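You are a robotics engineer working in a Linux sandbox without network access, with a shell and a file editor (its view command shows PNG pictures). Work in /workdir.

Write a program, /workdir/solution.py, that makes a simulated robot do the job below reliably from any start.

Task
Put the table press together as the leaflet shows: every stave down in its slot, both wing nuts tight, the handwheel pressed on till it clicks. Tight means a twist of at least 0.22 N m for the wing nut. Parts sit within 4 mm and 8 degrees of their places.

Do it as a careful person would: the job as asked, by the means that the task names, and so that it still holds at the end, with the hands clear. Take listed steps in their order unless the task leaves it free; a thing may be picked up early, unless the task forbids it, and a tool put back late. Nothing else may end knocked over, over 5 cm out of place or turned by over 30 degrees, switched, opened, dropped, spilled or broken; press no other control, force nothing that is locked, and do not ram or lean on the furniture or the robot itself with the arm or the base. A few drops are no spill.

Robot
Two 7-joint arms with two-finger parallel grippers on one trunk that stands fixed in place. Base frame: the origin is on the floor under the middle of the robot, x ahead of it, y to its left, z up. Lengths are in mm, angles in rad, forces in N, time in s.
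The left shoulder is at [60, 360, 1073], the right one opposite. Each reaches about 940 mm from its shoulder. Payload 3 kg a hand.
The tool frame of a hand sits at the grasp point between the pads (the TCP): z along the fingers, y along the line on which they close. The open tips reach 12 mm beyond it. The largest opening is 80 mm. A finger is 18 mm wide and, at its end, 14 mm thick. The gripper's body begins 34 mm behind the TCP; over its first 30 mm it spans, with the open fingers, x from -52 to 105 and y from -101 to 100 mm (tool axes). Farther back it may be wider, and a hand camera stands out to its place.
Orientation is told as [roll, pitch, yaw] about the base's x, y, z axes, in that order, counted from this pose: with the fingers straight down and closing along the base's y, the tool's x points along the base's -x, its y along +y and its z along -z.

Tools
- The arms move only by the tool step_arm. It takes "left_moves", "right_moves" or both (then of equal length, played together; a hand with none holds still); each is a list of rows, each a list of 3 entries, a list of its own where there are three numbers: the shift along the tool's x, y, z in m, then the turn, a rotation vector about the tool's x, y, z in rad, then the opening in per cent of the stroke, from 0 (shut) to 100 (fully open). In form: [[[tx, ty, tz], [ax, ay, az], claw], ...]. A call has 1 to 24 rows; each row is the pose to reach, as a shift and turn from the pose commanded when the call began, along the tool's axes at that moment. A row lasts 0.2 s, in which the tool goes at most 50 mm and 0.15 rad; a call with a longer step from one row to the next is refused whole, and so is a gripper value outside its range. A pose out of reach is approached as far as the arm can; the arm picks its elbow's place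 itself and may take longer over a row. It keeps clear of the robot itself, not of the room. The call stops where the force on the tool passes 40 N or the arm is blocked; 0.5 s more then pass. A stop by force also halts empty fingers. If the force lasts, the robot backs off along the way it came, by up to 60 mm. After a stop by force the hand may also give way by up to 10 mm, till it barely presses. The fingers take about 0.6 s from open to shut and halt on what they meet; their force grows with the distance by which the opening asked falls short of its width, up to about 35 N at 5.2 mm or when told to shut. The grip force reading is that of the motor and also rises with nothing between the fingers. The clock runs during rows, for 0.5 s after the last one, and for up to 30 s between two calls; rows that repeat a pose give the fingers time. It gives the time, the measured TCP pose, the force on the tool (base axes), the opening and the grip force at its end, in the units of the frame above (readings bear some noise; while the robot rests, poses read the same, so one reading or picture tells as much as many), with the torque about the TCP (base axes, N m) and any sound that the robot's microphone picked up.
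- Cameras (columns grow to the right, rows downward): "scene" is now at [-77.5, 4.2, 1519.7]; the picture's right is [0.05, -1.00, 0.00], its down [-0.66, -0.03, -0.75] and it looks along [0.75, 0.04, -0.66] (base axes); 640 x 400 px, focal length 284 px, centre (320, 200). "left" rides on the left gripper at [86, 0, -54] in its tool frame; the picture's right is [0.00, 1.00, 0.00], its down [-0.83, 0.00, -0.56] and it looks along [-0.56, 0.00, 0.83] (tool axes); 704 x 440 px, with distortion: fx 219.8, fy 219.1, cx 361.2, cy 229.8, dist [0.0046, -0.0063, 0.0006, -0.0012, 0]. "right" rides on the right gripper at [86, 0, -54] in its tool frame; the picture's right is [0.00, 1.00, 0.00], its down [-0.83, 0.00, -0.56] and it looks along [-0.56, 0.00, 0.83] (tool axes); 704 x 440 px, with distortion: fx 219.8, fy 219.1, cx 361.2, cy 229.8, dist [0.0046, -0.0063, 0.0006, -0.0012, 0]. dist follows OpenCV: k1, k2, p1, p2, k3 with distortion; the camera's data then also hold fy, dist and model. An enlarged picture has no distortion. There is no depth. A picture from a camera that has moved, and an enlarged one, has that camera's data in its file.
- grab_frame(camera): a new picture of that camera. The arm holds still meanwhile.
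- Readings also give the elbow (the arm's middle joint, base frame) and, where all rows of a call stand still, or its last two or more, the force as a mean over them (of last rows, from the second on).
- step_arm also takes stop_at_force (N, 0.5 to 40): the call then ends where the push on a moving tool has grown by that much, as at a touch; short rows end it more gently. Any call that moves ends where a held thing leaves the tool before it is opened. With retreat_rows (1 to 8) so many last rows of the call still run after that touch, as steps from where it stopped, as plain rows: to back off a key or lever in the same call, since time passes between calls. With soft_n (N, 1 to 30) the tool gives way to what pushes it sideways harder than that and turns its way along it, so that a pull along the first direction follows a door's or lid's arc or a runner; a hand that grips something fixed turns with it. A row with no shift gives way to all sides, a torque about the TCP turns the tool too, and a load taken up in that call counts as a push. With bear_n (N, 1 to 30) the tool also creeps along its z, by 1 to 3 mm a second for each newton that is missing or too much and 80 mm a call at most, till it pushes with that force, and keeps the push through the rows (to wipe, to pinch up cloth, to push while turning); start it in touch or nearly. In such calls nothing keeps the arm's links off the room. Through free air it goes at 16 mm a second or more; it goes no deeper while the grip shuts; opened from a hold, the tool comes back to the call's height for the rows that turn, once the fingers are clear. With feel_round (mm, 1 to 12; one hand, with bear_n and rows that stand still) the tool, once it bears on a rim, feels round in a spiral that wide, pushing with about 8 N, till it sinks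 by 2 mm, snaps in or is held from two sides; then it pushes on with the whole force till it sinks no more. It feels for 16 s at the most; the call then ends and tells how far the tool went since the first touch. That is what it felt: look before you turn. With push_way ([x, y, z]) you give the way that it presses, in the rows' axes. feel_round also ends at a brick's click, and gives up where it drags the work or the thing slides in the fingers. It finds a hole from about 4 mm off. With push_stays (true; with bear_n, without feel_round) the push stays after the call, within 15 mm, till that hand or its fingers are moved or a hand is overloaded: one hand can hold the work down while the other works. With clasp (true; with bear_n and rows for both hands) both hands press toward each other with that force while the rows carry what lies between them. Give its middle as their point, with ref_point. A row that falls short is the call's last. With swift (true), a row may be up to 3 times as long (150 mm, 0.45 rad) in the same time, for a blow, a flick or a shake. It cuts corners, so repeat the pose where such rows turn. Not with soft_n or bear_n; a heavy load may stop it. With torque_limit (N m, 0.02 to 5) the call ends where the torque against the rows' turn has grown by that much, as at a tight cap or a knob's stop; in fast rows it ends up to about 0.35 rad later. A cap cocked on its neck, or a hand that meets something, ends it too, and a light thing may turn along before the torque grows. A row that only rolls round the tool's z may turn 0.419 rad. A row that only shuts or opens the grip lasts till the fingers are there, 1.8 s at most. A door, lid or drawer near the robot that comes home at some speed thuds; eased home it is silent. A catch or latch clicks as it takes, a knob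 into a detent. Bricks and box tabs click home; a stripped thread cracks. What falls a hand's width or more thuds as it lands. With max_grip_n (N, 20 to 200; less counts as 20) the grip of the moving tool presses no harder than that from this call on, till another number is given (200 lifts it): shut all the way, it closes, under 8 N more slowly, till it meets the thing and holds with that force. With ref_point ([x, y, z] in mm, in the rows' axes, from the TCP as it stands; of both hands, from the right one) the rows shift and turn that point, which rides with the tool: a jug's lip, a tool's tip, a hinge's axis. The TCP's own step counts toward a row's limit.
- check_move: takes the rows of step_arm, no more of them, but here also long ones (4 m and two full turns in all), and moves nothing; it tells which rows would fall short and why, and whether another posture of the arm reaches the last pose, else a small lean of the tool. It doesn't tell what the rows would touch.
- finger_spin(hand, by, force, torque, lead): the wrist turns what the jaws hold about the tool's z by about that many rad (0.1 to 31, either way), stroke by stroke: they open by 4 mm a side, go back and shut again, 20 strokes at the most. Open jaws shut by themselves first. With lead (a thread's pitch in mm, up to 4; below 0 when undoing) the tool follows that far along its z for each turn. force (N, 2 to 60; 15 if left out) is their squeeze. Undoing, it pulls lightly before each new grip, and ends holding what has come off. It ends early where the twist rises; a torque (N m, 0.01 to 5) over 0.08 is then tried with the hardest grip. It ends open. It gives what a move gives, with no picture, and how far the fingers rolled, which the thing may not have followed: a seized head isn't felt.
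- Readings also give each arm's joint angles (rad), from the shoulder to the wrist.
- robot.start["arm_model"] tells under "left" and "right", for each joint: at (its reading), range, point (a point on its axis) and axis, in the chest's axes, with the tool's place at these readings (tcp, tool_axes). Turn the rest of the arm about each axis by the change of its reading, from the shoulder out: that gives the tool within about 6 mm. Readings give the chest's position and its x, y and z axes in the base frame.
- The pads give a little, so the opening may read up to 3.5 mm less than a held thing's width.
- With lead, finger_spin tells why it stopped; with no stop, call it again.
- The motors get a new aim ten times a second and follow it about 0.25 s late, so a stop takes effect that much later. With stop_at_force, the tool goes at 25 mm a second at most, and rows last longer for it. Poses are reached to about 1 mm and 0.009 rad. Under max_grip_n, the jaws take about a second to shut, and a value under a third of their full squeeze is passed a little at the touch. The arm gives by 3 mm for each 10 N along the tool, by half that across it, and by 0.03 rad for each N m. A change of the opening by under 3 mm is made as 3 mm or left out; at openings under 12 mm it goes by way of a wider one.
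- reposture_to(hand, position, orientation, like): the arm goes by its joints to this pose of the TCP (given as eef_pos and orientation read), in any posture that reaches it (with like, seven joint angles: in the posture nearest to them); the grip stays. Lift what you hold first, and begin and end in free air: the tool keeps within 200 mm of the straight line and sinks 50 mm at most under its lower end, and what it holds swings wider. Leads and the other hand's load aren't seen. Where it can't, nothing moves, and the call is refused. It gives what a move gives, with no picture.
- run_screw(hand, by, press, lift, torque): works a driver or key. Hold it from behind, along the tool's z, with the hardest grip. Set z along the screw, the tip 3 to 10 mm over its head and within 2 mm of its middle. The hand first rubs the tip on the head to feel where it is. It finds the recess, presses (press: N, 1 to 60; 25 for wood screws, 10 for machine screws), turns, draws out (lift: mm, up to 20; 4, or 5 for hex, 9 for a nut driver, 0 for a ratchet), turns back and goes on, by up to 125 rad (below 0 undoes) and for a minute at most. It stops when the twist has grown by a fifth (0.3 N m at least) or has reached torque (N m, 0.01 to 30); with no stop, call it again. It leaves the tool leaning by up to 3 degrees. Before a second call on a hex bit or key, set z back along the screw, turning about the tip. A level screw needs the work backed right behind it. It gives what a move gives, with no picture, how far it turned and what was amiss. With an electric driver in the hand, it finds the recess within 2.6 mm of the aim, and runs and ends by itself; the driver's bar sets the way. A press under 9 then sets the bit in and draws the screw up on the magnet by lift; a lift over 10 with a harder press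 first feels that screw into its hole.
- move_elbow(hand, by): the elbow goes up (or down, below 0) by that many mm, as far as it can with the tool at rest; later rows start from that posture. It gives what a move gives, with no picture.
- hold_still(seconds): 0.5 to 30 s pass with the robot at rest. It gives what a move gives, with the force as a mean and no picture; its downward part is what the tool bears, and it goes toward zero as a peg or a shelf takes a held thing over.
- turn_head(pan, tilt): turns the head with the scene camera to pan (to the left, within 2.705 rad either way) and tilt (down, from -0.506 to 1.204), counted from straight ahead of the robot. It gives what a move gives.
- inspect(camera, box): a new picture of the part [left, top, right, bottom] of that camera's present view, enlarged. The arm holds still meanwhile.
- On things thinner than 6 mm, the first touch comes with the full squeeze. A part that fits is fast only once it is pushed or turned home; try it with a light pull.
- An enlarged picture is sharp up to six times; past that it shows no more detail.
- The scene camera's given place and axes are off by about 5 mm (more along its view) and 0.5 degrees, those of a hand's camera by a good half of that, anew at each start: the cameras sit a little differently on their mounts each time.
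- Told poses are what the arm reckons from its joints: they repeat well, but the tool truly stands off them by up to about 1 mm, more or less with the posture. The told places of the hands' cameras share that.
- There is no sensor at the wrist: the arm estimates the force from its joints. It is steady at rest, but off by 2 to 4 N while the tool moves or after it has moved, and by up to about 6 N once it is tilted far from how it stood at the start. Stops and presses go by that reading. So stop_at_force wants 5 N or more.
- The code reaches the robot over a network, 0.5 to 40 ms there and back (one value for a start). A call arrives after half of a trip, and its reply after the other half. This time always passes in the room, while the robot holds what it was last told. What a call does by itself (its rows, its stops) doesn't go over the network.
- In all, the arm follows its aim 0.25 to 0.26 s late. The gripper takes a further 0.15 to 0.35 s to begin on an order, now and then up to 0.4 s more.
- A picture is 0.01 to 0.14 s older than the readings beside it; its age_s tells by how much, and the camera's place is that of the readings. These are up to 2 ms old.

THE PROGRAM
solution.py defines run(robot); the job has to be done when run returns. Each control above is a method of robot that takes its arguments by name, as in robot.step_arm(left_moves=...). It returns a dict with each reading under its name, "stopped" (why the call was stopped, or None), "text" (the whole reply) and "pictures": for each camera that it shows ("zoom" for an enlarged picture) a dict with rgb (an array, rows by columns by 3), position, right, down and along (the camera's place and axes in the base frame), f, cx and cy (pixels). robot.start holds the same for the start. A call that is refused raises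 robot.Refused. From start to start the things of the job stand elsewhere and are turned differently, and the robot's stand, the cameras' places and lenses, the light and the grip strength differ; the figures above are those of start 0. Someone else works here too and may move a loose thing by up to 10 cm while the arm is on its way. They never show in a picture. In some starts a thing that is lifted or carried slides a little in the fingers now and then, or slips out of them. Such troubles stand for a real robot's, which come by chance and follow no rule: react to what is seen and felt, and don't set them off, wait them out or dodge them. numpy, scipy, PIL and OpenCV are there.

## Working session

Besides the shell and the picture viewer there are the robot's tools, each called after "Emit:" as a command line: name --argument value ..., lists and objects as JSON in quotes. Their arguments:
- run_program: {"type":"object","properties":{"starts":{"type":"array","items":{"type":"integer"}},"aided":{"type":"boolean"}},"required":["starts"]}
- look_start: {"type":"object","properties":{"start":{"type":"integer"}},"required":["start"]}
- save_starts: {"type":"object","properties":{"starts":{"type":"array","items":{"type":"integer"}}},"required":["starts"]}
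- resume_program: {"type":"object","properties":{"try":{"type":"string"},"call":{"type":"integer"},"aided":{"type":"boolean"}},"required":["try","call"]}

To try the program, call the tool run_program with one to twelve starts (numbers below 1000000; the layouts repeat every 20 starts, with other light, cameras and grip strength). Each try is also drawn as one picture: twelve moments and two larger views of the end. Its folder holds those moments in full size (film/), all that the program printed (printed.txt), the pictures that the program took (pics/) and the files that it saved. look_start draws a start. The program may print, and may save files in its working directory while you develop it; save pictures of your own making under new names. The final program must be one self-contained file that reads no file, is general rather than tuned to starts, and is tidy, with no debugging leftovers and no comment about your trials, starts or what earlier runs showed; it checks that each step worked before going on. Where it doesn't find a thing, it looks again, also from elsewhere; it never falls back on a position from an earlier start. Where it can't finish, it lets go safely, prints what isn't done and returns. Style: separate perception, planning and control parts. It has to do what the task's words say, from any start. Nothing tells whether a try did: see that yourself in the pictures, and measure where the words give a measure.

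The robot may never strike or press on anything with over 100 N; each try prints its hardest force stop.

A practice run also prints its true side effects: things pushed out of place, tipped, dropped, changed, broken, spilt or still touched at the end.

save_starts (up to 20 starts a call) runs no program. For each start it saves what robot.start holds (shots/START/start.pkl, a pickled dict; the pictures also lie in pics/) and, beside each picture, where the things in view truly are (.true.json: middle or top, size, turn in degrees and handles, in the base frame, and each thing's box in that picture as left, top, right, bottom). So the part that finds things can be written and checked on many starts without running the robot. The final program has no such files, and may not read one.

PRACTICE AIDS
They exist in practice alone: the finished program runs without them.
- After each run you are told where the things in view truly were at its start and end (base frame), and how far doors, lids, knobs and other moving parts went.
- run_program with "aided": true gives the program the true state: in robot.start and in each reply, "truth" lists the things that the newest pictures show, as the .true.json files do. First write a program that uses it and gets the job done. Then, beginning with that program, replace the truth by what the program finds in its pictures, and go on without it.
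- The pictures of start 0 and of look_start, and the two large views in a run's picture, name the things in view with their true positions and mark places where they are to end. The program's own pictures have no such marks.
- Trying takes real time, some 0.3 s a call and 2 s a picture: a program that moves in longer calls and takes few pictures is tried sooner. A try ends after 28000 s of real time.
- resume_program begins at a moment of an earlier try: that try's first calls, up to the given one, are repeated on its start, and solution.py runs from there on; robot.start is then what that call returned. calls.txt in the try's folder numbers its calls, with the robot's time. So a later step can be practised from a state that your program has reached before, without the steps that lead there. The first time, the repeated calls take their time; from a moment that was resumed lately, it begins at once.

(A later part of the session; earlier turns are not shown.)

```bash
cd /workdir; cat src/e_job.py
```

```text
# =============================================================================
# The job: the leaflet's steps, each one checked before the next
# =============================================================================

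STRIPS = [((560, 1020), (y - 190, y + 190)) for y in (-380, 0, 380)]
SEEN, SEEN_AFAR = 0.55, 0.42
ATTEMPTS, MOVES = 5, 90


class Scout:
    """Points the cameras, and keeps the bench up to date with what they show."""

    def __init__(self, body, bench):
        self.body, self.bench, self.things = body, bench, bench.things

    def use(self, side):
        return self.body.use(side, self.things)

    def face(self, side, target, distance, yaw=0, elevation=60):
        """Brings a hand's camera to look at a point from this distance; the angles are in degrees."""
        tool = vantage(Room(self.things), side, target, distance, yaw * DEG, elevation * DEG)
        if tool is None:
            raise Setback(f"the {side} hand can't get a view")
        arm = self.use(side)
        arm.opening = 80.0
        arm.travel(self.things, tool)
        return arm

    def scene_looks(self):
        self.use(None)
        return [(self.body.look(np.array([[x0, (y0 + y1) / 2, TABLE], [x1, (y0 + y1) / 2, TABLE + 140]]), self.things),
                 ((x0, x1), (y0, y1))) for (x0, x1), (y0, y1) in STRIPS]

    def hand_looks(self):
        looks = []
        for area in STRIPS:
            middle = np.r_[np.mean(area, 1), TABLE]
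            arm = self.face("left" if middle[1] > 0 else "right", middle, 430)
            looks.append((arm.look(np.array(list(product(*area, [TABLE]))), self.things), area))
        return looks

    def look_around(self, middle, half, distance):
        """Views of what lies within so many mm of a point: from three sides, and from the scene camera."""
        corners, views = middle + np.array(list(product((-half, half), (-half, half), (0, 30)))), []
        for yaw in (-70, 0, 70):
            side = "left" if middle[1] > 0.5 * distance * math.sin(yaw * DEG) else "right"
            with suppress(Setback):
                views.append(self.face(side, middle, distance, yaw).look(corners, self.things))
        self.use(None)
        return views + [self.body.look(corners, self.things)]

    def locate(self, thing, looks):
        """Searches the whole table for a thing: with the scene camera, then with the hands'."""
        found = find(thing, looks)[0]
        if found.support < SEEN_AFAR and self.things:
            found = find(thing, self.hand_looks())[0]
        if found.support < SEEN_AFAR:
            raise Setback(f"the {thing.shape.name} isn't to be seen")
        return found.at

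    def survey(self):
        """Finds everything on the table, and calibrates the cameras."""
        bench = self.bench
        for arm in self.body.arms.values():
            arm.move(PARKS[arm.side])
        looks = self.scene_looks()
        for shape in (BASE, RACK, BOARD, HOOP, WHEEL, PLATE, HEAD):
            bench.add(shape, self.locate(Thing(shape.joined(STOCK.get(shape, [])), np.eye(4)), looks))
        behind = ((bench.base.place[0] + 130, bench.base.place[0] + 390), (-260, 260))
        view = self.body.look(np.array(list(product(*behind, (TABLE, TABLE + 300)))), self.things)
        found = find(Thing(LEAFLET, np.eye(4)), [(view, behind)])[0]
        if found.support > 0.3:
            bench.add(LEAFLET, found.at)
        marks = [bench.base, *bench.loose()]
        from_afar = [thing.centre for thing in marks]
        for side, way in (("right", -1), ("left", 1)):
            self.calibrate(side, way)
            arm = self.face(side, bench.base.place + (0, 250 * way, 0), 430)
            for thing in bench.loose():
                if (thing.place - bench.base.place)[1] * way > 0:
                    self.sight(arm, thing, 16)
        self.body.align_scene_camera(from_afar, [thing.centre for thing in marks])

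    def calibrate(self, side, way):
        """Measures the base, and how this hand's camera sits on its mount."""
        base, views = self.bench.base, []
        corners = carry(base.at, np.array(list(product((-110, 110), (-130, 130), [50]))))
        for yaw, elevation in ((0, 55), (-70 * way, 60), (20 * way, 42)):
            arm = self.face(side, base.place + 50 * UP, 300, yaw, elevation)
            views.append(arm.look(corners, self.things))
        guess = Thing(BASE, base.at, includes=(base,))
        at, arm.mount = calibrate(views, guess, arm.look(Thing(PADS, arm.tool).surroundings(10), []))
        if min(match([view], replace(guess, at=at), (1, 1, 1, 0.005, 0.005, 0.005)).support for view in views) < SEEN:
            raise Setback("the base can't be measured")
        for thing in others(self.things, base):
            thing.at = shifted(thing.at, (at - base.at)[:3, 3] * (1, 1, 0))
        base.at = at

    def glance(self, arm, thing, span):
        """The best match for a thing within a span of where it is expected."""
        whole = self.bench.whole(thing)
        spin = 0.005 if thing.shape.symmetry == ROUND else 0.55 if thing.shape is WHEEL else 0.1
        view = arm.look(whole.surroundings(span + 8), self.things)
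        return match([view], whole, (span, span, 1, 0.005, 0.005, spin), pose(thing.place))

    def sight(self, arm, thing, span):
        """Measures a thing that is within a span of where it is expected; tells if it is."""
        found = self.glance(arm, thing, span)
        if found.support >= SEEN:
            self.bench.put(thing, found.at)
        return found.support >= SEEN

    def free_seats(self, thing):
        """Poses in which a fallen part may have ended up in the press or the rack."""
        seats = [seat for _, seat in self.bench.seats(thing.shape)]
        if thing.shape is NUT:
            seats = [raised(at, THREAD_LENGTH / 2) for seat in seats for at in spun(seat, 12)[:6]]
        rivals = others(self.bench.all(thing.shape), thing)
        return [at for at in seats if all(gap_between(at, other.at) > 12 for other in rivals)]

    def recover(self, thing, guess, half):
        """Searches round a guessed pose for a part that may lie anyhow, then from nearer; tells if it is found."""
        for span, distance, least in ((half, 340, SEEN_AFAR), (20, 150 + 2 * thing.shape.radius, SEEN)):
            middle = carry(guess, thing.shape.centre)
            middle[2] = min(middle[2], TABLE + 30 if span > 50 else math.inf)
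            likely = [at for at in [guess, *self.free_seats(thing)]
                      if np.abs(carry(at, thing.shape.centre) - middle)[:2].max() < span]
            found = find_fallen(thing, self.look_around(middle, span + thing.shape.radius + 10, distance),
                                [(x - span, x + span) for x in middle[:2]], likely)
            if found.support < least:
                return False
            guess = found.at
        self.bench.lodge(thing, guess)
        return True

    def clues(self, thing, looks):
        """Poses round which a fallen part may be, with spans: where it was lost, and whatever looks like it."""
        yield thing.at, 170 if thing.shape is STAVE else 130
        yield from ((found.at, 45) for found in find(thing, looks)[:2])
        yield from ((found.at, 45) for found in find(thing, self.hand_looks())[:2])

    def take_stock(self, missed=None):
        """Looks the table over, and finds the things again that aren't where they were."""
        looks = self.scene_looks()
        for thing in sorted(self.bench.loose(), key=lambda thing: thing.astray):
            whole = self.bench.whole(thing)
            views = [view for view, area in looks if area[1][0] <= thing.place[1] < area[1][1]]
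            if thing.shape in SMALL or thing.shape in GRIPS and (thing.astray or thing.toppled):
                if not any(self.recover(thing, *clue) for clue in self.clues(thing, looks)):
                    raise Setback(f"the {thing.shape.name} is lost")
            elif (thing is missed or thing.astray
                  or match(views, whole, (5, 5, 2, 0.01, 0.01, 0.05)).support < SEEN_AFAR):
                thing.astray = True
                self.bench.put(thing, self.locate(whole, looks))
                thing.astray = False

    def measure_load(self, arm, margin):
        """Sees how the part sits in the fingers; gives the view, and whether the part was clear in it."""
        load = arm.load
        load.thing.at = arm.tool @ load.grip
        view = arm.look(load.thing.surroundings(margin), self.things)
        found = match_held(view, load.thing, arm.tool)
        if found.support >= SEEN_AFAR:
            load.grip, load.thing.at = inverse(arm.tool) @ found.at, found.at
        return view, found.support >= SEEN_AFAR

    def check_seat(self, arm, thing, seat):
        """Measures a part that was put into a seat; tells how far above that it is."""
        thing.at, thing.holder, thing.astray = pose(seat[:3, 3], level(thing.at)[:3, :3]), None, True
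        arm.travel(self.things, backed_off(Room(self.things), arm.side, arm.aim, arm.opening))
        view = arm.look(thing.surroundings(20), self.things)

        def higher(by, spans):
            return match([view], Thing(thing.shape, raised(thing.at, by), includes=(thing,)), spans)

        if thing.shape is NUT:
            found = higher(THREAD_LENGTH / 2, (1.2, 1.2, 7, 0.02, 0.02, 1.6))
        else:
            found = higher(0, (3, 3, 3, 0.04, 0.04, 0.03))
            proud = higher(10, (3, 3, 12, 0.1, 0.1, 0.03)) if found.support < 0.85 else found
            found = proud if proud.support > found.support + 0.1 else found
        if found.support < SEEN:
            raise Setback(f"the {thing.shape.name} isn't seen in its place")
        self.bench.lodge(thing, found.at)
        return (found.at - seat)[2, 3]


class Job:
    """Puts the parts in, one after the other."""

    def __init__(self, robot):
        self.body, self.bench = Body(robot), Bench()
        self.scout, self.things = Scout(self.body, self.bench), self.bench.things
        self.tight = []

    def approach(self, transfer):
        """Goes to just above a part, with two looks on the way; tells whether it is where the plan took it to be."""
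        arm, thing, before = self.scout.use(transfer.side), transfer.thing, transfer.thing.at
        sought = thing.holder or thing
        above = raised(transfer.start @ transfer.grip.tool, 40)
        arm.opening = transfer.grip.opening
        if sought is self.bench.base:
            arm.travel(self.things, above)
            return True
        arm.travel(self.things, backed_off(Room(others(self.things, thing)), arm.side, above, arm.opening))
        if self.scout.sight(arm, sought, 8) or self.scout.sight(arm, sought, 22):
            after = shifted(before, thing.place - before[:3, 3]) if thing.shape is WHEEL else thing.at
            if gap_between(before, after) > 3.5 or angle_between(before, after) > 0.05:
                return False
            transfer.start = after @ inverse(before) @ transfer.start
            arm.move(raised(transfer.start @ transfer.grip.tool, 40), pace=0.6)
            found = self.scout.glance(arm, sought, 3)
            if found.support >= SEEN_AFAR or found.count < 25:
                return True
            arm.rise(30)
        self.scout.take_stock(missed=sought)
        return False

    def take(self, transfer):
        """Grasps a part and lifts it; gives the arm."""
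        arm, thing = self.body.arms[transfer.side], transfer.thing
        tool = transfer.start @ transfer.grip.tool
        arm.grasp(thing, tool, transfer.grip)
        thing.holder = None
        arm.move(raised(tool, 20), pace=0.15)
        arm.move(raised(tool, lift_of(thing)), pace=0.6)
        return arm

    def drag(self, transfer):
        """Moves a part along the table: in the fingers, or before their tips."""
        arm, thing = self.body.arms[transfer.side], transfer.thing
        tool, shift = transfer.start @ transfer.grip.tool, (transfer.goal.at - transfer.start)[:3, 3] * (1, 1, 0)
        if transfer.grip.width:
            arm.grasp(thing, tool, transfer.grip)
            arm.move(shifted(tool, shift), pace=0.2)
            arm.release()
            arm.rise(45)
        else:
            arm.push(tool, shift)
            thing.at, thing.astray = shifted(thing.at, shift), True
            self.scout.take_stock()

    def hover(self, arm, goals, goal):
        """Carries the load to above a goal, or above a better one if it has slid in the fingers; gives that goal."""
        load = arm.load
        for _ in range(ATTEMPTS):
            if not goal:
                grip = Grip(inverse(load.grip), load.opening, load.width)
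                goal = best_goal(Room(others(self.things, load.thing)), arm.side, grip, goals)[0]
            if not goal:
                break
            before = load.grip
            arm.travel(self.things, raised(goal.at, goal.drop) @ inverse(load.grip))
            if not self.scout.measure_load(arm, 22)[1] and goal.holder and load.thing.shape is not STAVE:
                break
            if gap_between(before, load.grip) < 4.5 and angle_between(before, load.grip) < 0.06:
                arm.move(raised(goal.at, goal.drop) @ inverse(load.grip), pace=0.4)
                return goal
            goal = None
        raise Setback(f"the {load.thing.shape.name} sits badly in the fingers")

    def put_in(self, arm, goals, goal):
        """Puts the load, which hovers over a goal, into the base or the rack; lets go, and looks at it."""
        thing, holder = arm.load.thing, goal.holder
        for attempt, pecks in enumerate(PECKS):
            if attempt:
                arm.rise(goal.drop - goal.entry - 3)
                goal = self.hover(arm, goals, goal)
            arm.move(raised(goal.at, goal.entry + 9) @ inverse(arm.load.grip), pace=0.4)
            seen = match([self.scout.measure_load(arm, 45)[0]], holder, (1.5, 1.5, 1, 0.004, 0.004, 0.006))
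            aimed = goal.moved(seen.at @ inverse(holder.at)) if seen.support > 0.65 and seen.count > 60 else goal
            if arm.insert(aimed, pecks):
                break
        else:
            raise Setback(f"the {thing.shape.name} doesn't go in")
        if thing.shape is WHEEL and not arm.press_till_click():
            raise Setback("the handwheel doesn't click")
        nudge, opening = None, None
        if goal.lean:
            nudge, opening, _ = nudge_pose(Room(others(self.things, thing)), arm.side, arm.tool, aimed, 0)
            if nudge is None:
                raise Setback("there is no room to stand the stave up")
        arm.release(opening)
        thing.at, thing.holder = goal.rest, holder if thing.shape is WHEEL else None
        thing.astray = not thing.holder
        if goal.lean:
            arm.move(nudge, pace=0.08)
        arm.rise(40)
        if thing.astray:
            self.scout.check_seat(arm, thing, goal.rest)
        if not thing.holder:
            raise Setback(f"the {thing.shape.name} isn't down")

    def put_down(self, arm, goals, goal=None):
        """Carries the load to one of the goals, and leaves it there."""
        thing, goal = arm.load.thing, self.hover(arm, goals, goal)
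        if goal.holder:
            self.put_in(arm, goals, goal)
        else:
            arm.sink(goal.drop + 25)
            arm.release()
            thing.at = goal.rest
            arm.rise(40)

    def bring_on(self, shape, place):
        """Makes one transfer on the way to having a part of this shape at a place of the base."""
        base = self.bench.base
        parts = sorted(others(self.bench.all(shape), *self.bench.held_by(base)),
                       key=lambda part: gap_between(part.at, base.at))
        loose = [part for part in parts if not part.holder]
        transfer = plan_next(self.things, loose[:1] or parts, goals_for(shape, base, place))
        if not transfer:
            raise Setback(f"no arm can bring the {shape.name} to its place")
        if not self.approach(transfer):
            return
        if transfer.dragged:
            self.drag(transfer)
        else:
            self.put_down(self.take(transfer), transfer.goals, transfer.goal)

    def run_down(self, nut, seat, room, height):
        """Cranks a wing nut down its stud from this height; gives the arm."""
        centre = seat[:3, 3] + 10.5 * UP
        posture = plan_posture(room, np.arange(-120, 121, 30) * DEG, lambda lean, yaw: [
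            beside_hub(centre, lean, yaw, bearing) for bearing in np.arange(0, 360, 45) * DEG], 0)
        if not posture:
            raise Setback("no hand can go round the wing nut")
        side, lean, yaw = posture
        poses = [beside_hub(centre + UP * max(height - turns * THREAD_LEAD, 0), lean, yaw,
                            yaw_of(nut.at) + math.pi / 2 - 2 * math.pi * turns)
                 for turns in np.arange(0, THREAD_LENGTH / THREAD_LEAD + 2.5, 1 / 24)]
        arm = self.scout.use(side)
        arm.opening = 0.0
        arm.travel(self.things, raised(poses[0], 35))
        arm.crank(poses)
        return arm

    def twist_home(self, nut, seat, room):
        """One stroke on a wing nut that is down; gives the arm, and whether the nut got tight."""
        def stroke(lean, yaw, step=15):
            return [leaning(seat[:3, 3] + 6 * UP, lean, yaw - k * DEG) for k in range(0, 91, step)]

        posture = plan_posture(room, yaw_of(nut.at) - 15 * DEG + np.array([0, math.pi]), stroke, FORK_OPENING + 5)
        if not posture:
            raise Setback("no hand can twist the wing nut")
        arm, poses = self.scout.use(posture[0]), stroke(*posture[1:], 5)
        arm.opening = FORK_OPENING
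        arm.travel(self.things, raised(poses[0], 40))
        return arm, arm.twist(poses, seat[:3, 3])

    def tighten(self, nut, seat):
        """Runs a wing nut down and twists it, till it is seen to be down and felt to be tight."""
        room, height = Room(others(self.things, nut, *self.bench.all(WASHER))), THREAD_LENGTH
        for _ in range(ATTEMPTS):
            height = self.scout.check_seat(self.run_down(nut, seat, room, height), nut, seat)
            if height < 4:
                arm, tight = self.twist_home(nut, seat, room)
                height = self.scout.check_seat(arm, nut, seat)
                if tight and height < 3:
                    self.tight.append(nut)
                    return
        raise Setback("the wing nut doesn't get tight")

    def open_steps(self):
        """The leaflet's steps that are still to be done."""
        def done(shape, place):
            part = self.bench.all(BASE) and self.bench.seated(shape, place)
            return part and (shape is not NUT or part in self.tight)

        return [step for step in STEPS if not done(*step[1:])]

    def advance(self):
        """Does the next thing for the first step that is open."""
        _, shape, place = self.open_steps()[0]
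        nut = self.bench.seated(shape, place)
        if nut:
            self.tighten(nut, self.bench.base.at @ place)
        else:
            self.bring_on(shape, place)

    def free_hands(self):
        """Takes the hands up out of the work; what one of them holds is put aside."""
        for arm in self.body.arms.values():
            if arm.load and not arm.holding:
                lost = arm.load.thing
                arm.release()
                lost.at, lost.astray = raised(lost.at, TABLE - lost.balls()[:, 2].min()), True
            if not arm.parked:
                arm.rise(45)
            if arm.load:
                self.put_down(arm, righting_goals(self.things, arm.load.thing))

    def persist(self, action, regroup):
        """Does something; after a setback, it frees the hands, regroups and tries again."""
        for attempt in range(ATTEMPTS):
            try:
                if attempt:
                    self.free_hands()
                    regroup()
                return action()
            except Setback as setback:
                trouble = setback
        raise trouble

    def withdraw(self):
        """Leaves both hands empty and parked; a part that can't be put aside is lowered where it is."""
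        with suppress(Setback):
            self.free_hands()
        for arm in self.body.arms.values():
            if arm.load:
                with suppress(Setback):
                    arm.sink(arm.tool[2, 3] - TABLE)
                arm.release()
                arm.rise(45)
        self.scout.use(None)

    def run(self):
        try:
            self.persist(self.scout.survey, self.things.clear)
            for _ in range(MOVES):
                if self.open_steps():
                    self.persist(self.advance, self.scout.take_stock)
        except Setback as trouble:
            print(f"Stopped, because {trouble}.")
        if self.open_steps():
            print("Not done:", ", ".join(name for name, *_ in self.open_steps()))
        try:
            self.withdraw()
        except Setback as trouble:
            print(f"The hands aren't parked, because {trouble}.")


def run(robot):
    Job(robot).run()
```

```bash
cd /workdir; cat src/c_planning.py
```

```text
# =============================================================================
# Planning: what an arm can reach, and what it would hit
# =============================================================================

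SHOULDERS = {"left": np.array([60.0, 360.0, 1073.0]), "right": np.array([60.0, -360.0, 1073.0])}
ARM_LENGTH, HAND_LENGTH, WRIST_OFFSET = 719.3, 207.0, 88.0
ROLL_MIDDLE = {"left": -45 * DEG, "right": 45 * DEG}
ROLL_RANGE = 164 * DEG
TRAVEL_HEIGHT = TABLE + 125
EASY = 46.0
SMALL = (STAVE, WASHER, NUT)


def wrist_of(side, tool):
    """The middle of the wrist, and the direction from the hand's axis to it."""
    axis = tool[:3, 2]
    flange = tool[:3, 3] - HAND_LENGTH * axis
    home = (SHOULDERS[side] - flange) * (1, 1, 0)
    inward = unit(home - (home @ axis) * axis)
    return flange + WRIST_OFFSET * inward, inward


def roll_of(side, tool):
    """The angle of the arm's last joint, counted from the middle of its range."""
    inward = wrist_of(side, tool)[1]
    return wrap(math.atan2(inward @ tool[:3, 1], inward @ tool[:3, 0]) - ROLL_MIDDLE[side])


def reach_left(side, tool, nearest=300):
    """How many mm the arm could still stretch at this pose; below 0 if it can't take the pose."""
    stretch = np.linalg.norm(wrist_of(side, tool)[0] - SHOULDERS[side])
    return min(ARM_LENGTH - stretch, stretch - nearest, (ROLL_RANGE - abs(roll_of(side, tool))) / DEG - 8)


def between(side, start, end, shares):
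    """Poses on the way between two, turning the way round that the last joint allows."""
    def parts(tool):
        swing = Rotation.align_vectors([tool[:3, 2]], [-UP])[0]
        yaw = yaw_of(swing.inv().as_matrix() @ tool[:3, :3] @ FINGERS_DOWN)
        out = tool[:3, 3] - HAND_LENGTH * tool[:3, 2] - SHOULDERS[side]
        likely = math.atan2(out[1], out[0]) + ROLL_MIDDLE[side] + roll_of(side, tool)
        return np.r_[tool[:3, 3], swing.as_rotvec(), likely + wrap(yaw - likely)]

    first, last = parts(start), parts(end)
    mixed = first + np.outer(shares, last - first)
    turns = Rotation.from_rotvec(mixed[:, 3:6]) * Rotation.from_rotvec(np.outer(mixed[:, 6], UP))
    return [pose(p, r @ FINGERS_DOWN) for p, r in zip(mixed[:, :3], turns.as_matrix())]


def sampled(side, corners, shift, angle):
    """Poses along a way through these corners, at most a shift and an angle apart."""
    poses = []
    for start, end in zip(corners, corners[1:]):
        probe = between(side, start, end, np.linspace(0, 1, 5))
        turned = 4 * max(angle_between(a, b) for a, b in zip(probe, probe[1:]))
        count = math.ceil(max(gap_between(start, end) / shift, turned / angle, 1e-6))
        poses += between(side, start, end, np.arange(1, count + 1) / count)
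    return poses


@dataclass
class Load:
    """A part in a hand: its pose in the tool's frame, the fingers' width on it, and the opening that frees it."""
    thing: Thing
    grip: np.ndarray
    width: float
    opening: float


def lowest_point(tool, opening, load):
    bodies = [(tool, hand_shape(round(opening)))] + ([(tool @ load.grip, load.thing.shape)] if load else [])
    return min(carry(at, shape.balls[:, :3])[:, 2].min() for at, shape in bodies)


class Room:
    """The things that a hand has to keep clear of."""

    def __init__(self, things):
        self.balls = np.vstack([thing.balls() for thing in things])
        self.front = things[0].place[0] + TABLE_FRONT

    def gap_to(self, shape, at):
        """The least distance from a part at this pose to a thing (40 at most)."""
        local = carry(inverse(at), self.balls[:, :3])
        near = np.linalg.norm(local, axis=1) < 170
        return min(40.0, (shape.distance(local[near]) - self.balls[near, 3]).min()) if near.any() else 40.0

    def lets_rise(self, shape, at):
        """Whether a part can be lifted straight up from this pose."""
        least = min(1.5, self.gap_to(shape, at) - 2)
        return all(self.gap_to(shape, raised(at, height)) > least for height in (12, 24, 36, 48))

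    def clearance(self, side, tool, opening, load=None):
        """The least distance from the hand, its wrist and its load to a thing or the table (40 at most)."""
        points, radii = self.balls[:, :3], self.balls[:, 3]
        local = carry(inverse(tool), points)
        near = (np.abs(local - (25, 0, -120)) < (125, 150, 175)).all(1)
        gaps = [40.0, lowest_point(tool, opening, load) - TABLE + 3]
        if near.any():
            gaps.append((hand_shape(round(opening)).distance(local[near]) - radii[near]).min())
        wrist, inward = wrist_of(side, tool)
        high = points[:, 2] > wrist[2] - 130
        if high.any():
            across = 70 * np.cross(tool[:3, 2], inward)
            home = unit(SHOULDERS[side] - wrist)
            centres = wrist + np.array([-across, 0 * across, across, 70 * home, 140 * home])
            gaps.append((cdist(centres, points[high]) - radii[high]).min() - 54)
        if load:
            gaps.append(self.gap_to(load.thing.shape, tool @ load.grip))
        return min(gaps)

    def routes(self, side, start, end, opening, load=None):
        """Free ways from one pose to another, as lists of corners; the short ones come first."""
        wanted = [min(22.0, self.clearance(side, p, opening, load) - 1.5) for p in (start, end)]
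        least_reach = min(4.0, reach_left(side, start) - 1, reach_left(side, end) - 1)

        def free(corners):
            poses = sampled(side, [start, *corners], 18, 0.1)
            if any(reach_left(side, p, 240) < least_reach for p in poses):
                return False
            for p in poses[len(poses) // 2:] + poses[:len(poses) // 2]:
                away = [max(gap_between(p, q) + 100 * angle_between(p, q) - 50, 0) for q in (start, end)]
                if self.clearance(side, p, opening, load) < min(22.0, *(w + 0.1 * a for w, a in zip(wanted, away))):
                    return False
            return True

        def homeward(tool, by):
            return shifted(tool, by * unit((SHOULDERS[side] - tool[:3, 3]) * (1, 0.5, 0)))

        def overhangs(corners):
            return bool(load) and min(p[0, 3] for p in corners) < min(self.front + 40, start[0, 3], end[0, 3]) - 1

        lacks = [max(TRAVEL_HEIGHT - lowest_point(p, opening, load), 0) for p in (start, end)]
        if (max(lacks) < 5 or np.linalg.norm((end - start)[:2, 3]) < 70) and free([end]):
            yield [end]
        top, ways = max(start[2, 3] + lacks[0], end[2, 3] + lacks[1]), []
        for rise, back in sorted(product((0, 40, 85, 140), (0, 50, 120, 200)), key=sum):
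            first, last = (raised(p, top + rise - p[2, 3]) for p in (start, end))
            ways.append([first, homeward(between(side, first, last, [0.5])[0], back), last, end])
            if back:
                ways += [[homeward(first, back), homeward(last, back), end],
                         [first, homeward(first, back), homeward(last, back), last, end],
                         [first, shifted(first, (-back, 0, 0)), shifted(last, (-back, 0, 0)), last, end]]
        yield from filter(free, sorted(ways, key=overhangs))

    def cost(self, side, poses, opening, care=1):
        """The cost of passing through these poses: it grows as reach or clearance get scarce."""
        reach = min(reach_left(side, p) for p in poses)
        if reach < 1 + 5 * care:
            return math.inf
        gap = 40.0
        for p in poses:
            gap = min(gap, self.clearance(side, p, opening))
            if gap < 2 * care:
                return math.inf
        return 30 / max(gap - 1, 0.5) + 40 / reach


def column(tool, height):
    return [raised(tool, h) for h in (0, height, 12, *np.arange(30, height - 10, 25))]


def look_pose(target, distance, yaw, elevation):
    """The tool's pose in which its camera looks at the target, downward by the elevation."""
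    tool = tool_pose((0, 0, 0), yaw, math.asin(CAMERA_IN_TOOL[2, 2]) - elevation)
    camera = tool @ CAMERA_IN_TOOL
    return shifted(tool, target - distance * camera[:3, 2] - camera[:3, 3])


def vantage(room, side, target, distance, yaw, elevation):
    """The pose nearest to such a look that the arm reaches with room to spare, if there is one."""
    for lower, back in sorted(product(range(7), range(5)), key=sum):
        tool = look_pose(target, distance, yaw * (1 - back / 5), elevation - lower * 5 * DEG)
        if reach_left(side, tool) > 12 and room.clearance(side, tool, 80) > 25:
            return tool
    return None


def backed_off(room, side, tool, opening):
    """A pose a little behind this one, from which the hand's camera sees what lies below it."""
    least = min(room.clearance(side, tool, opening) - 1, 15)
    for back in (65, 45, 25):
        poses = [tool @ upright(z=-back * share) for share in (1, 0.66, 0.33)]
        if all(room.clearance(side, p, opening) >= least and reach_left(side, p) > 5 for p in poses):
            return poses[0]
    return tool


@dataclass
class Grip:
    """A way to hold a part: the tool's pose in the part's frame, and the opening to approach with."""
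    tool: np.ndarray
    opening: float
    width: float
    cost: float = 0.0


def tilts(most, step=5):
    return np.arange(-most, most + 1, step) * DEG


def over_tip(tip_height, tilt):
    """The TCP's height at which the lowest corner of the fingertips has this height."""
    return tip_height + 12 * math.cos(tilt) + 9 * abs(math.sin(tilt))


def axial_grips(tip_height, sink, most, opening, width):
    """Grips across a round part; when tilted, the fingertips' lower corner sinks by up to so much."""
    return [Grip(tool_pose((-back * math.sin(t), 0, over_tip(tip_height - sink * abs(math.sin(t)), t)), 0, t),
                 opening, width, abs(t) / DEG / 5 + back / 2)
            for t in tilts(most) for back in (0, 7) if abs(t) > 32 * DEG or not back]


GRIPS = {
    STAVE: [Grip(tool_pose((-back * math.sin(t), 0, height), 0, t), 19, 9, abs(t) / DEG / 8 + back / 8 + cost)
            for t in tilts(60) for back in (0, 4) if abs(t) > 30 * DEG or not back
            for height, cost in ((77, 0), (85, 1.5), (94, 6))],
    PLATE: axial_grips(12.5, 0, 55, 32, 18),
    HOOP: [Grip(tool_pose((0, 72.5, over_tip(19.5, t)), flip, t), 17, 6.5, abs(t) / DEG / 3)
           for t in tilts(35) for flip in (0, math.pi)],
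    HEAD: [Grip(tool_pose((0, 0, 88), yaw * DEG, t), 34, 14, abs(t) / DEG / 6 + 4 * math.sin(yaw * DEG) ** 2)
           for t in tilts(50) for yaw in range(0, 180, 15)],
    WASHER: axial_grips(-3, 5, 40, 38, 26) + [replace(g, cost=2 * g.cost + 8) for g in axial_grips(0.4, 0, 35, 38, 26)],
    NUT: axial_grips(2.5, 4, 35, 30, 18),
    WHEEL: axial_grips(13, 0, 45, 38, 26),
}
DRAGGING_GRIPS = {
    HEAD: [Grip(pose((0, y, 34), turn("y", roll * DEG)) @ tool_pose((0, 0, 0), 90 * DEG, t) @ upright(z=-back),
                46, 32 if roll else 28, abs(t) / DEG / 6 + abs(roll) / 10)
           for y in (-110, -80, 80, 110) for t in tilts(50, 10)
           for roll, back in ((0, 2), (30, 6), (-30, 6), (36, 6), (-36, 6))],
}
# Where a toppled part can be pinched: a frame whose y is the line of closing, the width there, and a cost.
PINCHES = {
    STAVE: [(upright(z=z, yaw=yaw * DEG), width, (88 - z) / 8) for z in (88, 70, 50) for yaw, width in ((0, 9), (90, 25))],
    PLATE: [(upright(z=20), 18, 0)],
    HOOP: [(upright(0, 72.5, 27, yaw * DEG), 6.5, 0) for yaw in (0, 180)],
    HEAD: [(upright(z=88, yaw=yaw * DEG), 14, 0) for yaw in (0, 90)],
    WASHER: [(upright(z=2), 26, 0)],
    NUT: [(upright(z=8), 18, 0), (upright(z=15, yaw=90 * DEG), 46, 2)],
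    WHEEL: [(upright(z=21), 26, 0)],
}


@dataclass
class Goal:
    """The pose in which a part is let go, and the one in which it then comes to rest.

    It comes straight down from the height drop, may meet an edge of the holder from the height entry on,
    and is in once it is no higher than slack.  A leaning stave has a slot's mouth.
    """
    at: np.ndarray
    rest: np.ndarray
    holder: Thing = None
    drop: float = 40.0
    entry: float = 0.0
    slack: float = 3.0
    cost: float = 0.0
    mouth: np.ndarray = None
    lean: float = 0.0

    def moved(self, change):
        return replace(self, at=change @ self.at, mouth=change @ self.mouth if self.lean else None)


def stave_goals(holder, seat):
    """Upright and home; or, for more reach, leaning with only its foot in the slot."""
    depth = RACK_TOP - RACK_FLOOR if holder.shape is RACK else RING_TOP - SLOT_FLOOR
    mouth = raised(seat, depth)
    goals = [Goal(at, seat, holder, 120, depth, 4) for at in spun(seat, 2)]
    for lean in np.outer((-1, 1), np.arange(9, 28, 3) * DEG).ravel():
        aslant = mouth @ pose((0, 0, -3), turn("x", -lean))
        goals += [Goal(at, seat, holder, 100, 5, 2.3, 4 + abs(lean) / DEG / 3, mouth, lean) for at in spun(aslant, 2)]
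    return goals


def goals_for(shape, base, place):
    """The ways to put a part into its place in the press."""
    seat = base.at @ place
    if shape is STAVE:
        return stave_goals(base, seat)
    above, drop, entry, slack = {
        PLATE: (0, 60, RING_TOP - PLATE_FLOOR, 3.5), HOOP: (0, 60, HOOP_LEDGE, 3.5),
        HEAD: (0, 60, STUD_TOP - POST_SHOULDER, 3), WASHER: (5, 40, 10, 5),
        NUT: (THREAD_LENGTH, 30, 6, 4.2), WHEEL: (0, 45, WHEEL_SOCKET, WHEEL_SOCKET - 4)}[shape]
    return [Goal(raised(at, above), at, base, drop, entry, slack) for at in spun(seat, 2 if shape is HEAD else ROUND)]


def nudge_pose(room, side, tool, goal, care=1):
    """The pose and opening in which loosened fingers have stood a leaning stave upright in its slot."""
    local = inverse(goal.mouth) @ tool
    way, best = math.copysign(1, goal.lean), (None, 0, math.inf)
    for more in np.arange(0, 31, 3) * DEG:
        slant = abs(goal.lean) + more
        opening = 9 * math.cos(slant) + 24 * math.sin(slant) + 4.5
        rotation = turn("x", -way * more) @ local[:3, :3]
        tips = np.array([[x, math.copysign(opening / 2, way * rotation[1, 1]), 12] for x in (-9, 9)]) @ rotation.T
        tip = tips[tips[:, 2].argmin()]
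        result = goal.mouth @ pose((local[0, 3], way * 4.5 - tip[1], 71 - tip[2]), rotation)
        cost = room.cost(side, column(result, 40) + between(side, tool, result, [0.5]), opening, care)
        if cost + more / DEG / 4 < best[2]:
            best = result, opening, cost + more / DEG / 4
        if best[2] < 6 + more / DEG / 4:
            break
    return best


def cheapest(options, cost_of, floor_of, ceiling=math.inf):
    """The option of least cost, and that cost; floor_of gives a quick lower bound."""
    best = None, math.inf
    for option in sorted(options, key=floor_of):
        if floor_of(option) >= min(best[1], ceiling):
            break
        cost = cost_of(option)
        if cost < best[1]:
            best = option, cost
    return best


def best_goal(room, side, grip, goals, ceiling=math.inf):
    """The goal that an arm reaches best with a part in this grip, and its cost."""
    def cost_of(goal):
        tool = goal.at @ grip.tool
< truncated lines 326-329 >
...se cost

    return cheapest(goals, cost_of, lambda goal: goal.cost + 1.5, ceiling)


@dataclass
class Transfer:
    """How one arm takes a part, from one of its like poses, to a goal: through the air or along the table."""
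    side: str
    thing: Thing
    start: np.ndarray
    grip: Grip
    goal: Goal
    goals: list
    cost: float
    dragged: bool = False

    def hindered_by(self, other):
        room, shape = Room([other]), self.thing.shape
        way = column(self.goal.at, self.goal.drop)
        way += [shifted(self.start, share * (self.goal.at - self.start)[:3, 3])
                for share in np.arange(1, 8) / 8 if self.dragged]
        tools = [at @ self.grip.tool for at in way + column(self.start, lift_of(self.thing))]
        return (min(room.clearance(self.side, tool, self.grip.opening) for tool in tools) < 2
                or min(room.gap_to(shape, at) for at in way) < 3 or not room.lets_rise(shape, self.start))


def lift_of(thing):
    return 115.0 if thing.shape is STAVE else 45.0


def like_poses(thing, at):
    return spun(at, ROUND if thing.shape is WHEEL else thing.shape.symmetry)


def plan_transfer(things, sources, goals, ceiling=math.inf):
    """The best part, arm and grip for one of the goals; sources are like parts with their poses, by preference."""
    rooms = {thing: Room(others(things, thing)) for thing, _ in sources}
    starts = [(thing, start, 3.0 * rank) for rank, (thing, at) in enumerate(sources) for start in like_poses(thing, at)
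              if thing.holder or rooms[thing].lets_rise(thing.shape, at)]
    part, best = sources[0][0], None
    room = rooms[part] if len(sources) == 1 else Room(things)
    for grip, side in product(sorted(GRIPS[part.shape], key=lambda g: g.cost), SHOULDERS):
        if grip.cost + 2 >= ceiling:
            break
        reached = [start for start in starts if reach_left(side, start[1] @ grip.tool) >= 6]
        goal, placing = best_goal(room, side, grip, goals if reached else [], ceiling - grip.cost)
        if grip.cost + placing >= ceiling:
            continue

        def cost_of(start):
            tool = start[1] @ grip.tool
            rolling = abs(roll_of(side, tool) - roll_of(side, goal.at @ grip.tool))
            return start[2] + rolling / 2 + rooms[start[0]].cost(side, column(tool, lift_of(part)), grip.opening)

        start, taking = cheapest(reached, cost_of, lambda start: start[2] + 1.5, ceiling - grip.cost - placing)
        if grip.cost + placing + taking < ceiling:
            ceiling = grip.cost + placing + taking
            best = Transfer(side, *start[:2], grip, goal, goals, ceiling - start[2])
    return best


def free_spots(things, thing):
    """Places on the table where a part may stay for a while, the handiest first."""
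    base, room = things[0], Room(others(things, thing))
    probe = max(thing.shape, PLATE, key=lambda shape: shape.radius)
    spots = [level(base.at @ upright(x, y)) for x in np.arange(TABLE_FRONT + probe.radius + 12, 40, 20)
             for y in np.arange(-TABLE_SIDE / 2, TABLE_SIDE / 2, 20)]
    spots = [at for at in spots if min(room.gap_to(probe, raised(at, h)) for h in (0, 25)) > 18]
    spots.sort(key=lambda at: np.linalg.norm(at[:2, 3] - base.place[:2] + (170, 0)) - 4 * room.gap_to(probe, at))
    chosen = []
    for at in spots:
        if all(gap_between(at, other) > 60 for other in chosen):
            chosen.append(at)
    return chosen[:10]


def standing_places(things, thing):
    """Places where a part may stand for a while, each as a list of goals."""
    if thing.shape is STAVE:
        rack = next(other for other in things if other.shape is RACK)
        room = Room([other for other in things if other.shape is STAVE])
        seats = [rack.at @ place for place in RACK_PLACES]
        return [stave_goals(rack, seat) for seat in seats if room.gap_to(STAVE, seat) > 2]
    return [[Goal(at, at) for at in like_poses(thing, spot @ upright(yaw=yaw))] for spot in free_spots(things, thing)
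            for yaw in ((0, 0.6, -0.6, math.pi / 2) if thing.shape.symmetry == 2 else (0,))]


def righting_goals(things, thing):
    """Goals that leave a part upright; on the table, a squat one may be let go aslant and drop onto its foot."""
    spots = list(enumerate(free_spots(things, thing)[:5]))
    if thing.shape is STAVE:
        return sum(standing_places(things, thing), []) + [
            Goal(at, at, cost=25 + 2 * rank) for rank, spot in spots for at in spun(spot, 12)]
    goals = []
    for (rank, spot), axis, slant in product(spots, "xy" if thing.shape.symmetry == 2 else "y", tilts(36, 12)):
        aslant = thing.shape.lying(turn(axis, slant))
        goals += [Goal(at @ aslant, at, cost=2 * rank + abs(slant) / DEG / 3) for at in spun(spot, 12)]
    return goals


def plan_relay(things, thing, goals, ceiling):
    """The first of two transfers that bring a part to a goal by way of a free place."""
    for place in standing_places(things, thing):
        first = plan_transfer(things, [(thing, thing.at)], place, EASY)
        if first and plan_transfer(things, [(thing, place[0].at)], goals, ceiling):
            return first
    return None


def pinch_frames(thing, at):
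    """The like poses of a part that lies anyhow, each with the frame of a pinch from above, its width and a cost."""
    starts = like_poses(thing, at) + (like_poses(thing, at @ STAVE_FLIPPED) if thing.shape is STAVE else [])
    for start, (pinch, width, cost) in product(starts, PINCHES[thing.shape]):
        line = start[:3, :3] @ pinch[:3, 1]
        slope, along = abs(line[2]), unit(np.cross(line, UP))
        for across in [line] * int(slope < 0.55) + [np.cross(UP, along)] * int(0.1 < slope < 0.35):
            frame = pose((start @ pinch)[:3, 3], np.c_[along, across, np.cross(along, across)])
            yield start, frame, width, cost + 12 * slope


def pinch_holds(room, thing, at):
    """The arms, grips and like poses by which a part can be pinched from above, however it lies.

    The costs bear a little chance, so that a second attempt isn't the same as the first.
    """
    alone, holds = Room([Thing(thing.shape, at)]), []
    for (start, frame, width, cost), side, tilt in product(pinch_frames(thing, at), SHOULDERS, tilts(45, 9)):
        best = None
        for depth, margin in ((2, 7), (4, 7), (4, 14), (8, 14)):
            tools = column(frame @ tool_pose((0, 0, over_tip(-depth, tilt)), 0, tilt), 45)
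            taking = room.cost(side, tools, width + margin)
            if taking == math.inf:
                break
            if min(alone.gap_to(hand_shape(round(width + margin)), tool) for tool in tools[::2]) > 1:
                taking += 4 + cost + abs(tilt) / DEG / 8 - depth / 2 + 4 * np.random.random()
                best = Grip(inverse(start) @ tools[0], width + margin, width, taking)
        holds += [(side, best, start)] if best else []
    return holds


def push_holds(room, thing, heading):
    """The arms and poses, as grips of no width, in which shut fingertips stand on the table behind a part."""
    points, way = thing.balls()[:, :3], turn("z", heading)[:, 0]
    low, alone, holds = points[points[:, 2] < TABLE + 14], Room([thing]), []
    for side, quarters, tilt in product(SHOULDERS, range(4), tilts(40, 10) if len(low) else ()):
        spot = low.mean(0) + way * (((low - low.mean(0)) @ way).min() - (18 if quarters % 2 else 13))
        tip = (*spot[:2], TABLE + 1.5 + 9 * abs(math.sin(tilt)))
        tool = tool_pose(tip, heading + quarters * math.pi / 2, tilt) @ upright(z=-12)
        if alone.gap_to(hand_shape(0), tool) > 2 and room.cost(side, column(tool, 45), 0) < math.inf:
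            cost = abs(tilt) / DEG / 4 + 4 * np.random.random()
            holds.append((side, Grip(inverse(thing.at) @ tool, 0, 0, cost), thing.at))
    return holds


def plan_pinch(things, thing, at, choices):
    """The best transfer of a toppled part from this pose, to the first of these lists of goals that allows one."""
    room = Room(others(things, thing))
    holds = pinch_holds(room, thing, at) if room.lets_rise(thing.shape, at) else []
    for goals in choices if holds else ():
        best, ceiling = None, math.inf
        for side, grip, start in sorted(holds, key=lambda hold: hold[1].cost):
            goal, cost = best_goal(room, side, grip, goals, ceiling - grip.cost)
            if grip.cost + cost < ceiling:
                ceiling = grip.cost + cost
                best = Transfer(side, thing, start, grip, goal, goals, ceiling)
        if best:
            return best
    return None


def plan_rescue(things, thing, goals):
    """The next transfer for a toppled part: to its goal, onto its foot, or to where it lies more handily."""
    righting = righting_goals(things, thing)
    best = plan_pinch(things, thing, thing.at, [righting] if thing.shape is NUT else [goals, righting])
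    if best or thing.shape not in (STAVE, NUT):
        return best
    flat = [spot @ upright(yaw=yaw * DEG) @ thing.shape.lying(turn("x", 90 * DEG))
            for spot in free_spots(things, thing)[:5] for yaw in range(0, 360, 45)]
    handy = ([Goal(like, like) for like in like_poses(thing, at)]
             for at in flat if plan_pinch(things, thing, at, [righting]))
    return plan_pinch(things, thing, thing.at, handy)


def drag_ways(room, thing):
    """Headings in which a part can be pulled along the table, or pushed if it is small, each with the holds."""
    grips = GRIPS[thing.shape] + DRAGGING_GRIPS.get(thing.shape, [])
    holds = pinch_holds(room, thing, thing.at) if thing.toppled else [
        (side, grip, start) for side, grip, start in product(SHOULDERS, grips, like_poses(thing, thing.at))
        if room.cost(side, column(start @ grip.tool, 45), grip.opening) < math.inf]
    ways = [(heading * DEG, holds) for heading in (180, 210, 150, 240, 120, 270, 90, 280, 80)]
    if thing.shape in SMALL and (thing.toppled or thing.shape is not STAVE):
        axis = math.atan2(thing.at[1, 2], thing.at[0, 2])
        headings = axis + np.arange(0, 360, 90 if thing.shape is STAVE else 30) * DEG
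        ways += [(heading, push_holds(room, thing, heading)) for heading in sorted(headings, key=math.cos)]
    return [way for way in ways if way[1]]


def plan_drag(things, thing, goals):
    """A straight way along the table to where a part can be picked up."""
    def of_use(at):
        if thing.toppled:
            return room.gap_to(thing.shape, at) > 12 and plan_pinch(things, thing, at, [righting_goals(things, thing)])
        return plan_transfer(things, [(thing, at)], goals, EASY)

    room = Room(others(things, thing))
    least = min(4.0, room.gap_to(thing.shape, thing.at) - 1)
    for length, (heading, holds) in product((40, 80, 120, 160), drag_ways(room, thing)):
        shifts = np.outer(np.linspace(0, length, length // 20 + 1), turn("z", heading)[:, 0])
        end = shifted(thing.at, shifts[-1])
        if (Thing(thing.shape, end).balls()[:, 0].min() < room.front + 15
                or min(room.gap_to(thing.shape, shifted(thing.at, s)) for s in shifts) < least):
            continue

        def cost_of(hold):
            side, grip, start = hold
            poses = [shifted(start @ grip.tool, s) for s in shifts]
            return grip.cost + room.cost(side, poses + column(poses[-1], 45), grip.opening)

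        hold, cost = cheapest(holds, cost_of, lambda hold: hold[1].cost + 1.5)
        if hold and of_use(end):
            side, grip, start = hold
            return Transfer(side, thing, start, grip, Goal(shifted(start, shifts[-1]), end), [], cost, dragged=True)
    return None


def plan_move(things, parts, goals):
    """The next transfer of one of these like parts on its way to one of the goals."""
    if parts[0].toppled:
        return plan_rescue(things, parts[0], goals) or plan_drag(things, parts[0], goals)
    best = plan_transfer(things, [(part, part.at) for part in parts], goals)
    for part in parts[:2] if not best or best.cost >= EASY else ():
        first = plan_relay(things, part, goals, min(EASY, best.cost - 8) if best else math.inf)
        if first:
            return first
    if best or parts[0].holder:
        return best
    return plan_drag(things, parts[0], goals) or plan_pinch(things, parts[0], parts[0].at, [
        righting_goals(things, parts[0])])


def plan_clearing(things, thing, goals):
    """A transfer that takes away a neighbour which keeps a part from being moved."""
    near = sorted((other for other in others(things, thing)
                   if other.shape in GRIPS and (not other.holder or other.shape is thing.shape is STAVE)),
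                  key=lambda other: cdist(other.balls()[:, :2], thing.balls()[:, :2]).min())
    for count in [count for count in (1, 2, 4, 8, 16) if count < 2 * len(near)]:
        wanted = plan_move(others(things, *near[:count]), [thing], goals)
        for other in near[:count] if wanted else ():
            if not wanted.hindered_by(other):
                continue
            places = [goals] * (other.shape is STAVE and other.holder is not things[0])
            places += standing_places(things + [Thing(thing.shape, wanted.goal.rest)], other)
            for place in places:
                first = not wanted.hindered_by(Thing(other.shape, place[0].rest)) and plan_transfer(
                    things, [(other, other.at)], place)
                if first:
                    return first
    return None


def plan_next(things, parts, goals):
    """The next transfer toward one of the goals: of one of these like parts, or of what is in their way."""
    return plan_move(things, parts, goals) or plan_clearing(things, parts[0], goals)


LEANS = [np.zeros(3)] + [angle * DEG * turn("z", heading * DEG)[:, 0]
                         for angle in range(5, 26, 5) for heading in range(0, 360, 30)]


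def leaning(tip, lean, yaw):
    """The tool's pose with the middle between its fingertips at this point."""
    return pose(tip, Rotation.from_rotvec(lean).as_matrix() @ turn("z", yaw) @ FINGERS_DOWN) @ upright(z=-12)


def beside_hub(centre, lean, yaw, bearing):
    """Shut fingers that stand next to a wing nut's hub, at this bearing from it."""
    along, across = abs(math.cos(bearing - yaw)), abs(math.sin(bearing - yaw))
    radii = np.linspace(10, 40, 151)
    gaps = np.hypot(np.maximum(radii * along - 9, 0), np.maximum(radii * across - 14, 0))
    return leaning(centre + radii[np.argmax(gaps >= 14)] * turn("z", bearing)[:, 0], lean, yaw)


def plan_posture(room, yaws, poses_of, opening):
    """The arm, lean and yaw in which the poses for them are the freest, with a way in from above."""
    def floor_of(option):
        return np.linalg.norm(option[1]) / DEG / 3 + 1

    def cost_of(option):
        poses = poses_of(*option[1:])
        return floor_of(option) - 1 + room.cost(option[0], poses + [raised(poses[0], 45)], opening)

    return cheapest(list(product(SHOULDERS, LEANS, yaws)), cost_of, floor_of)[0]
```

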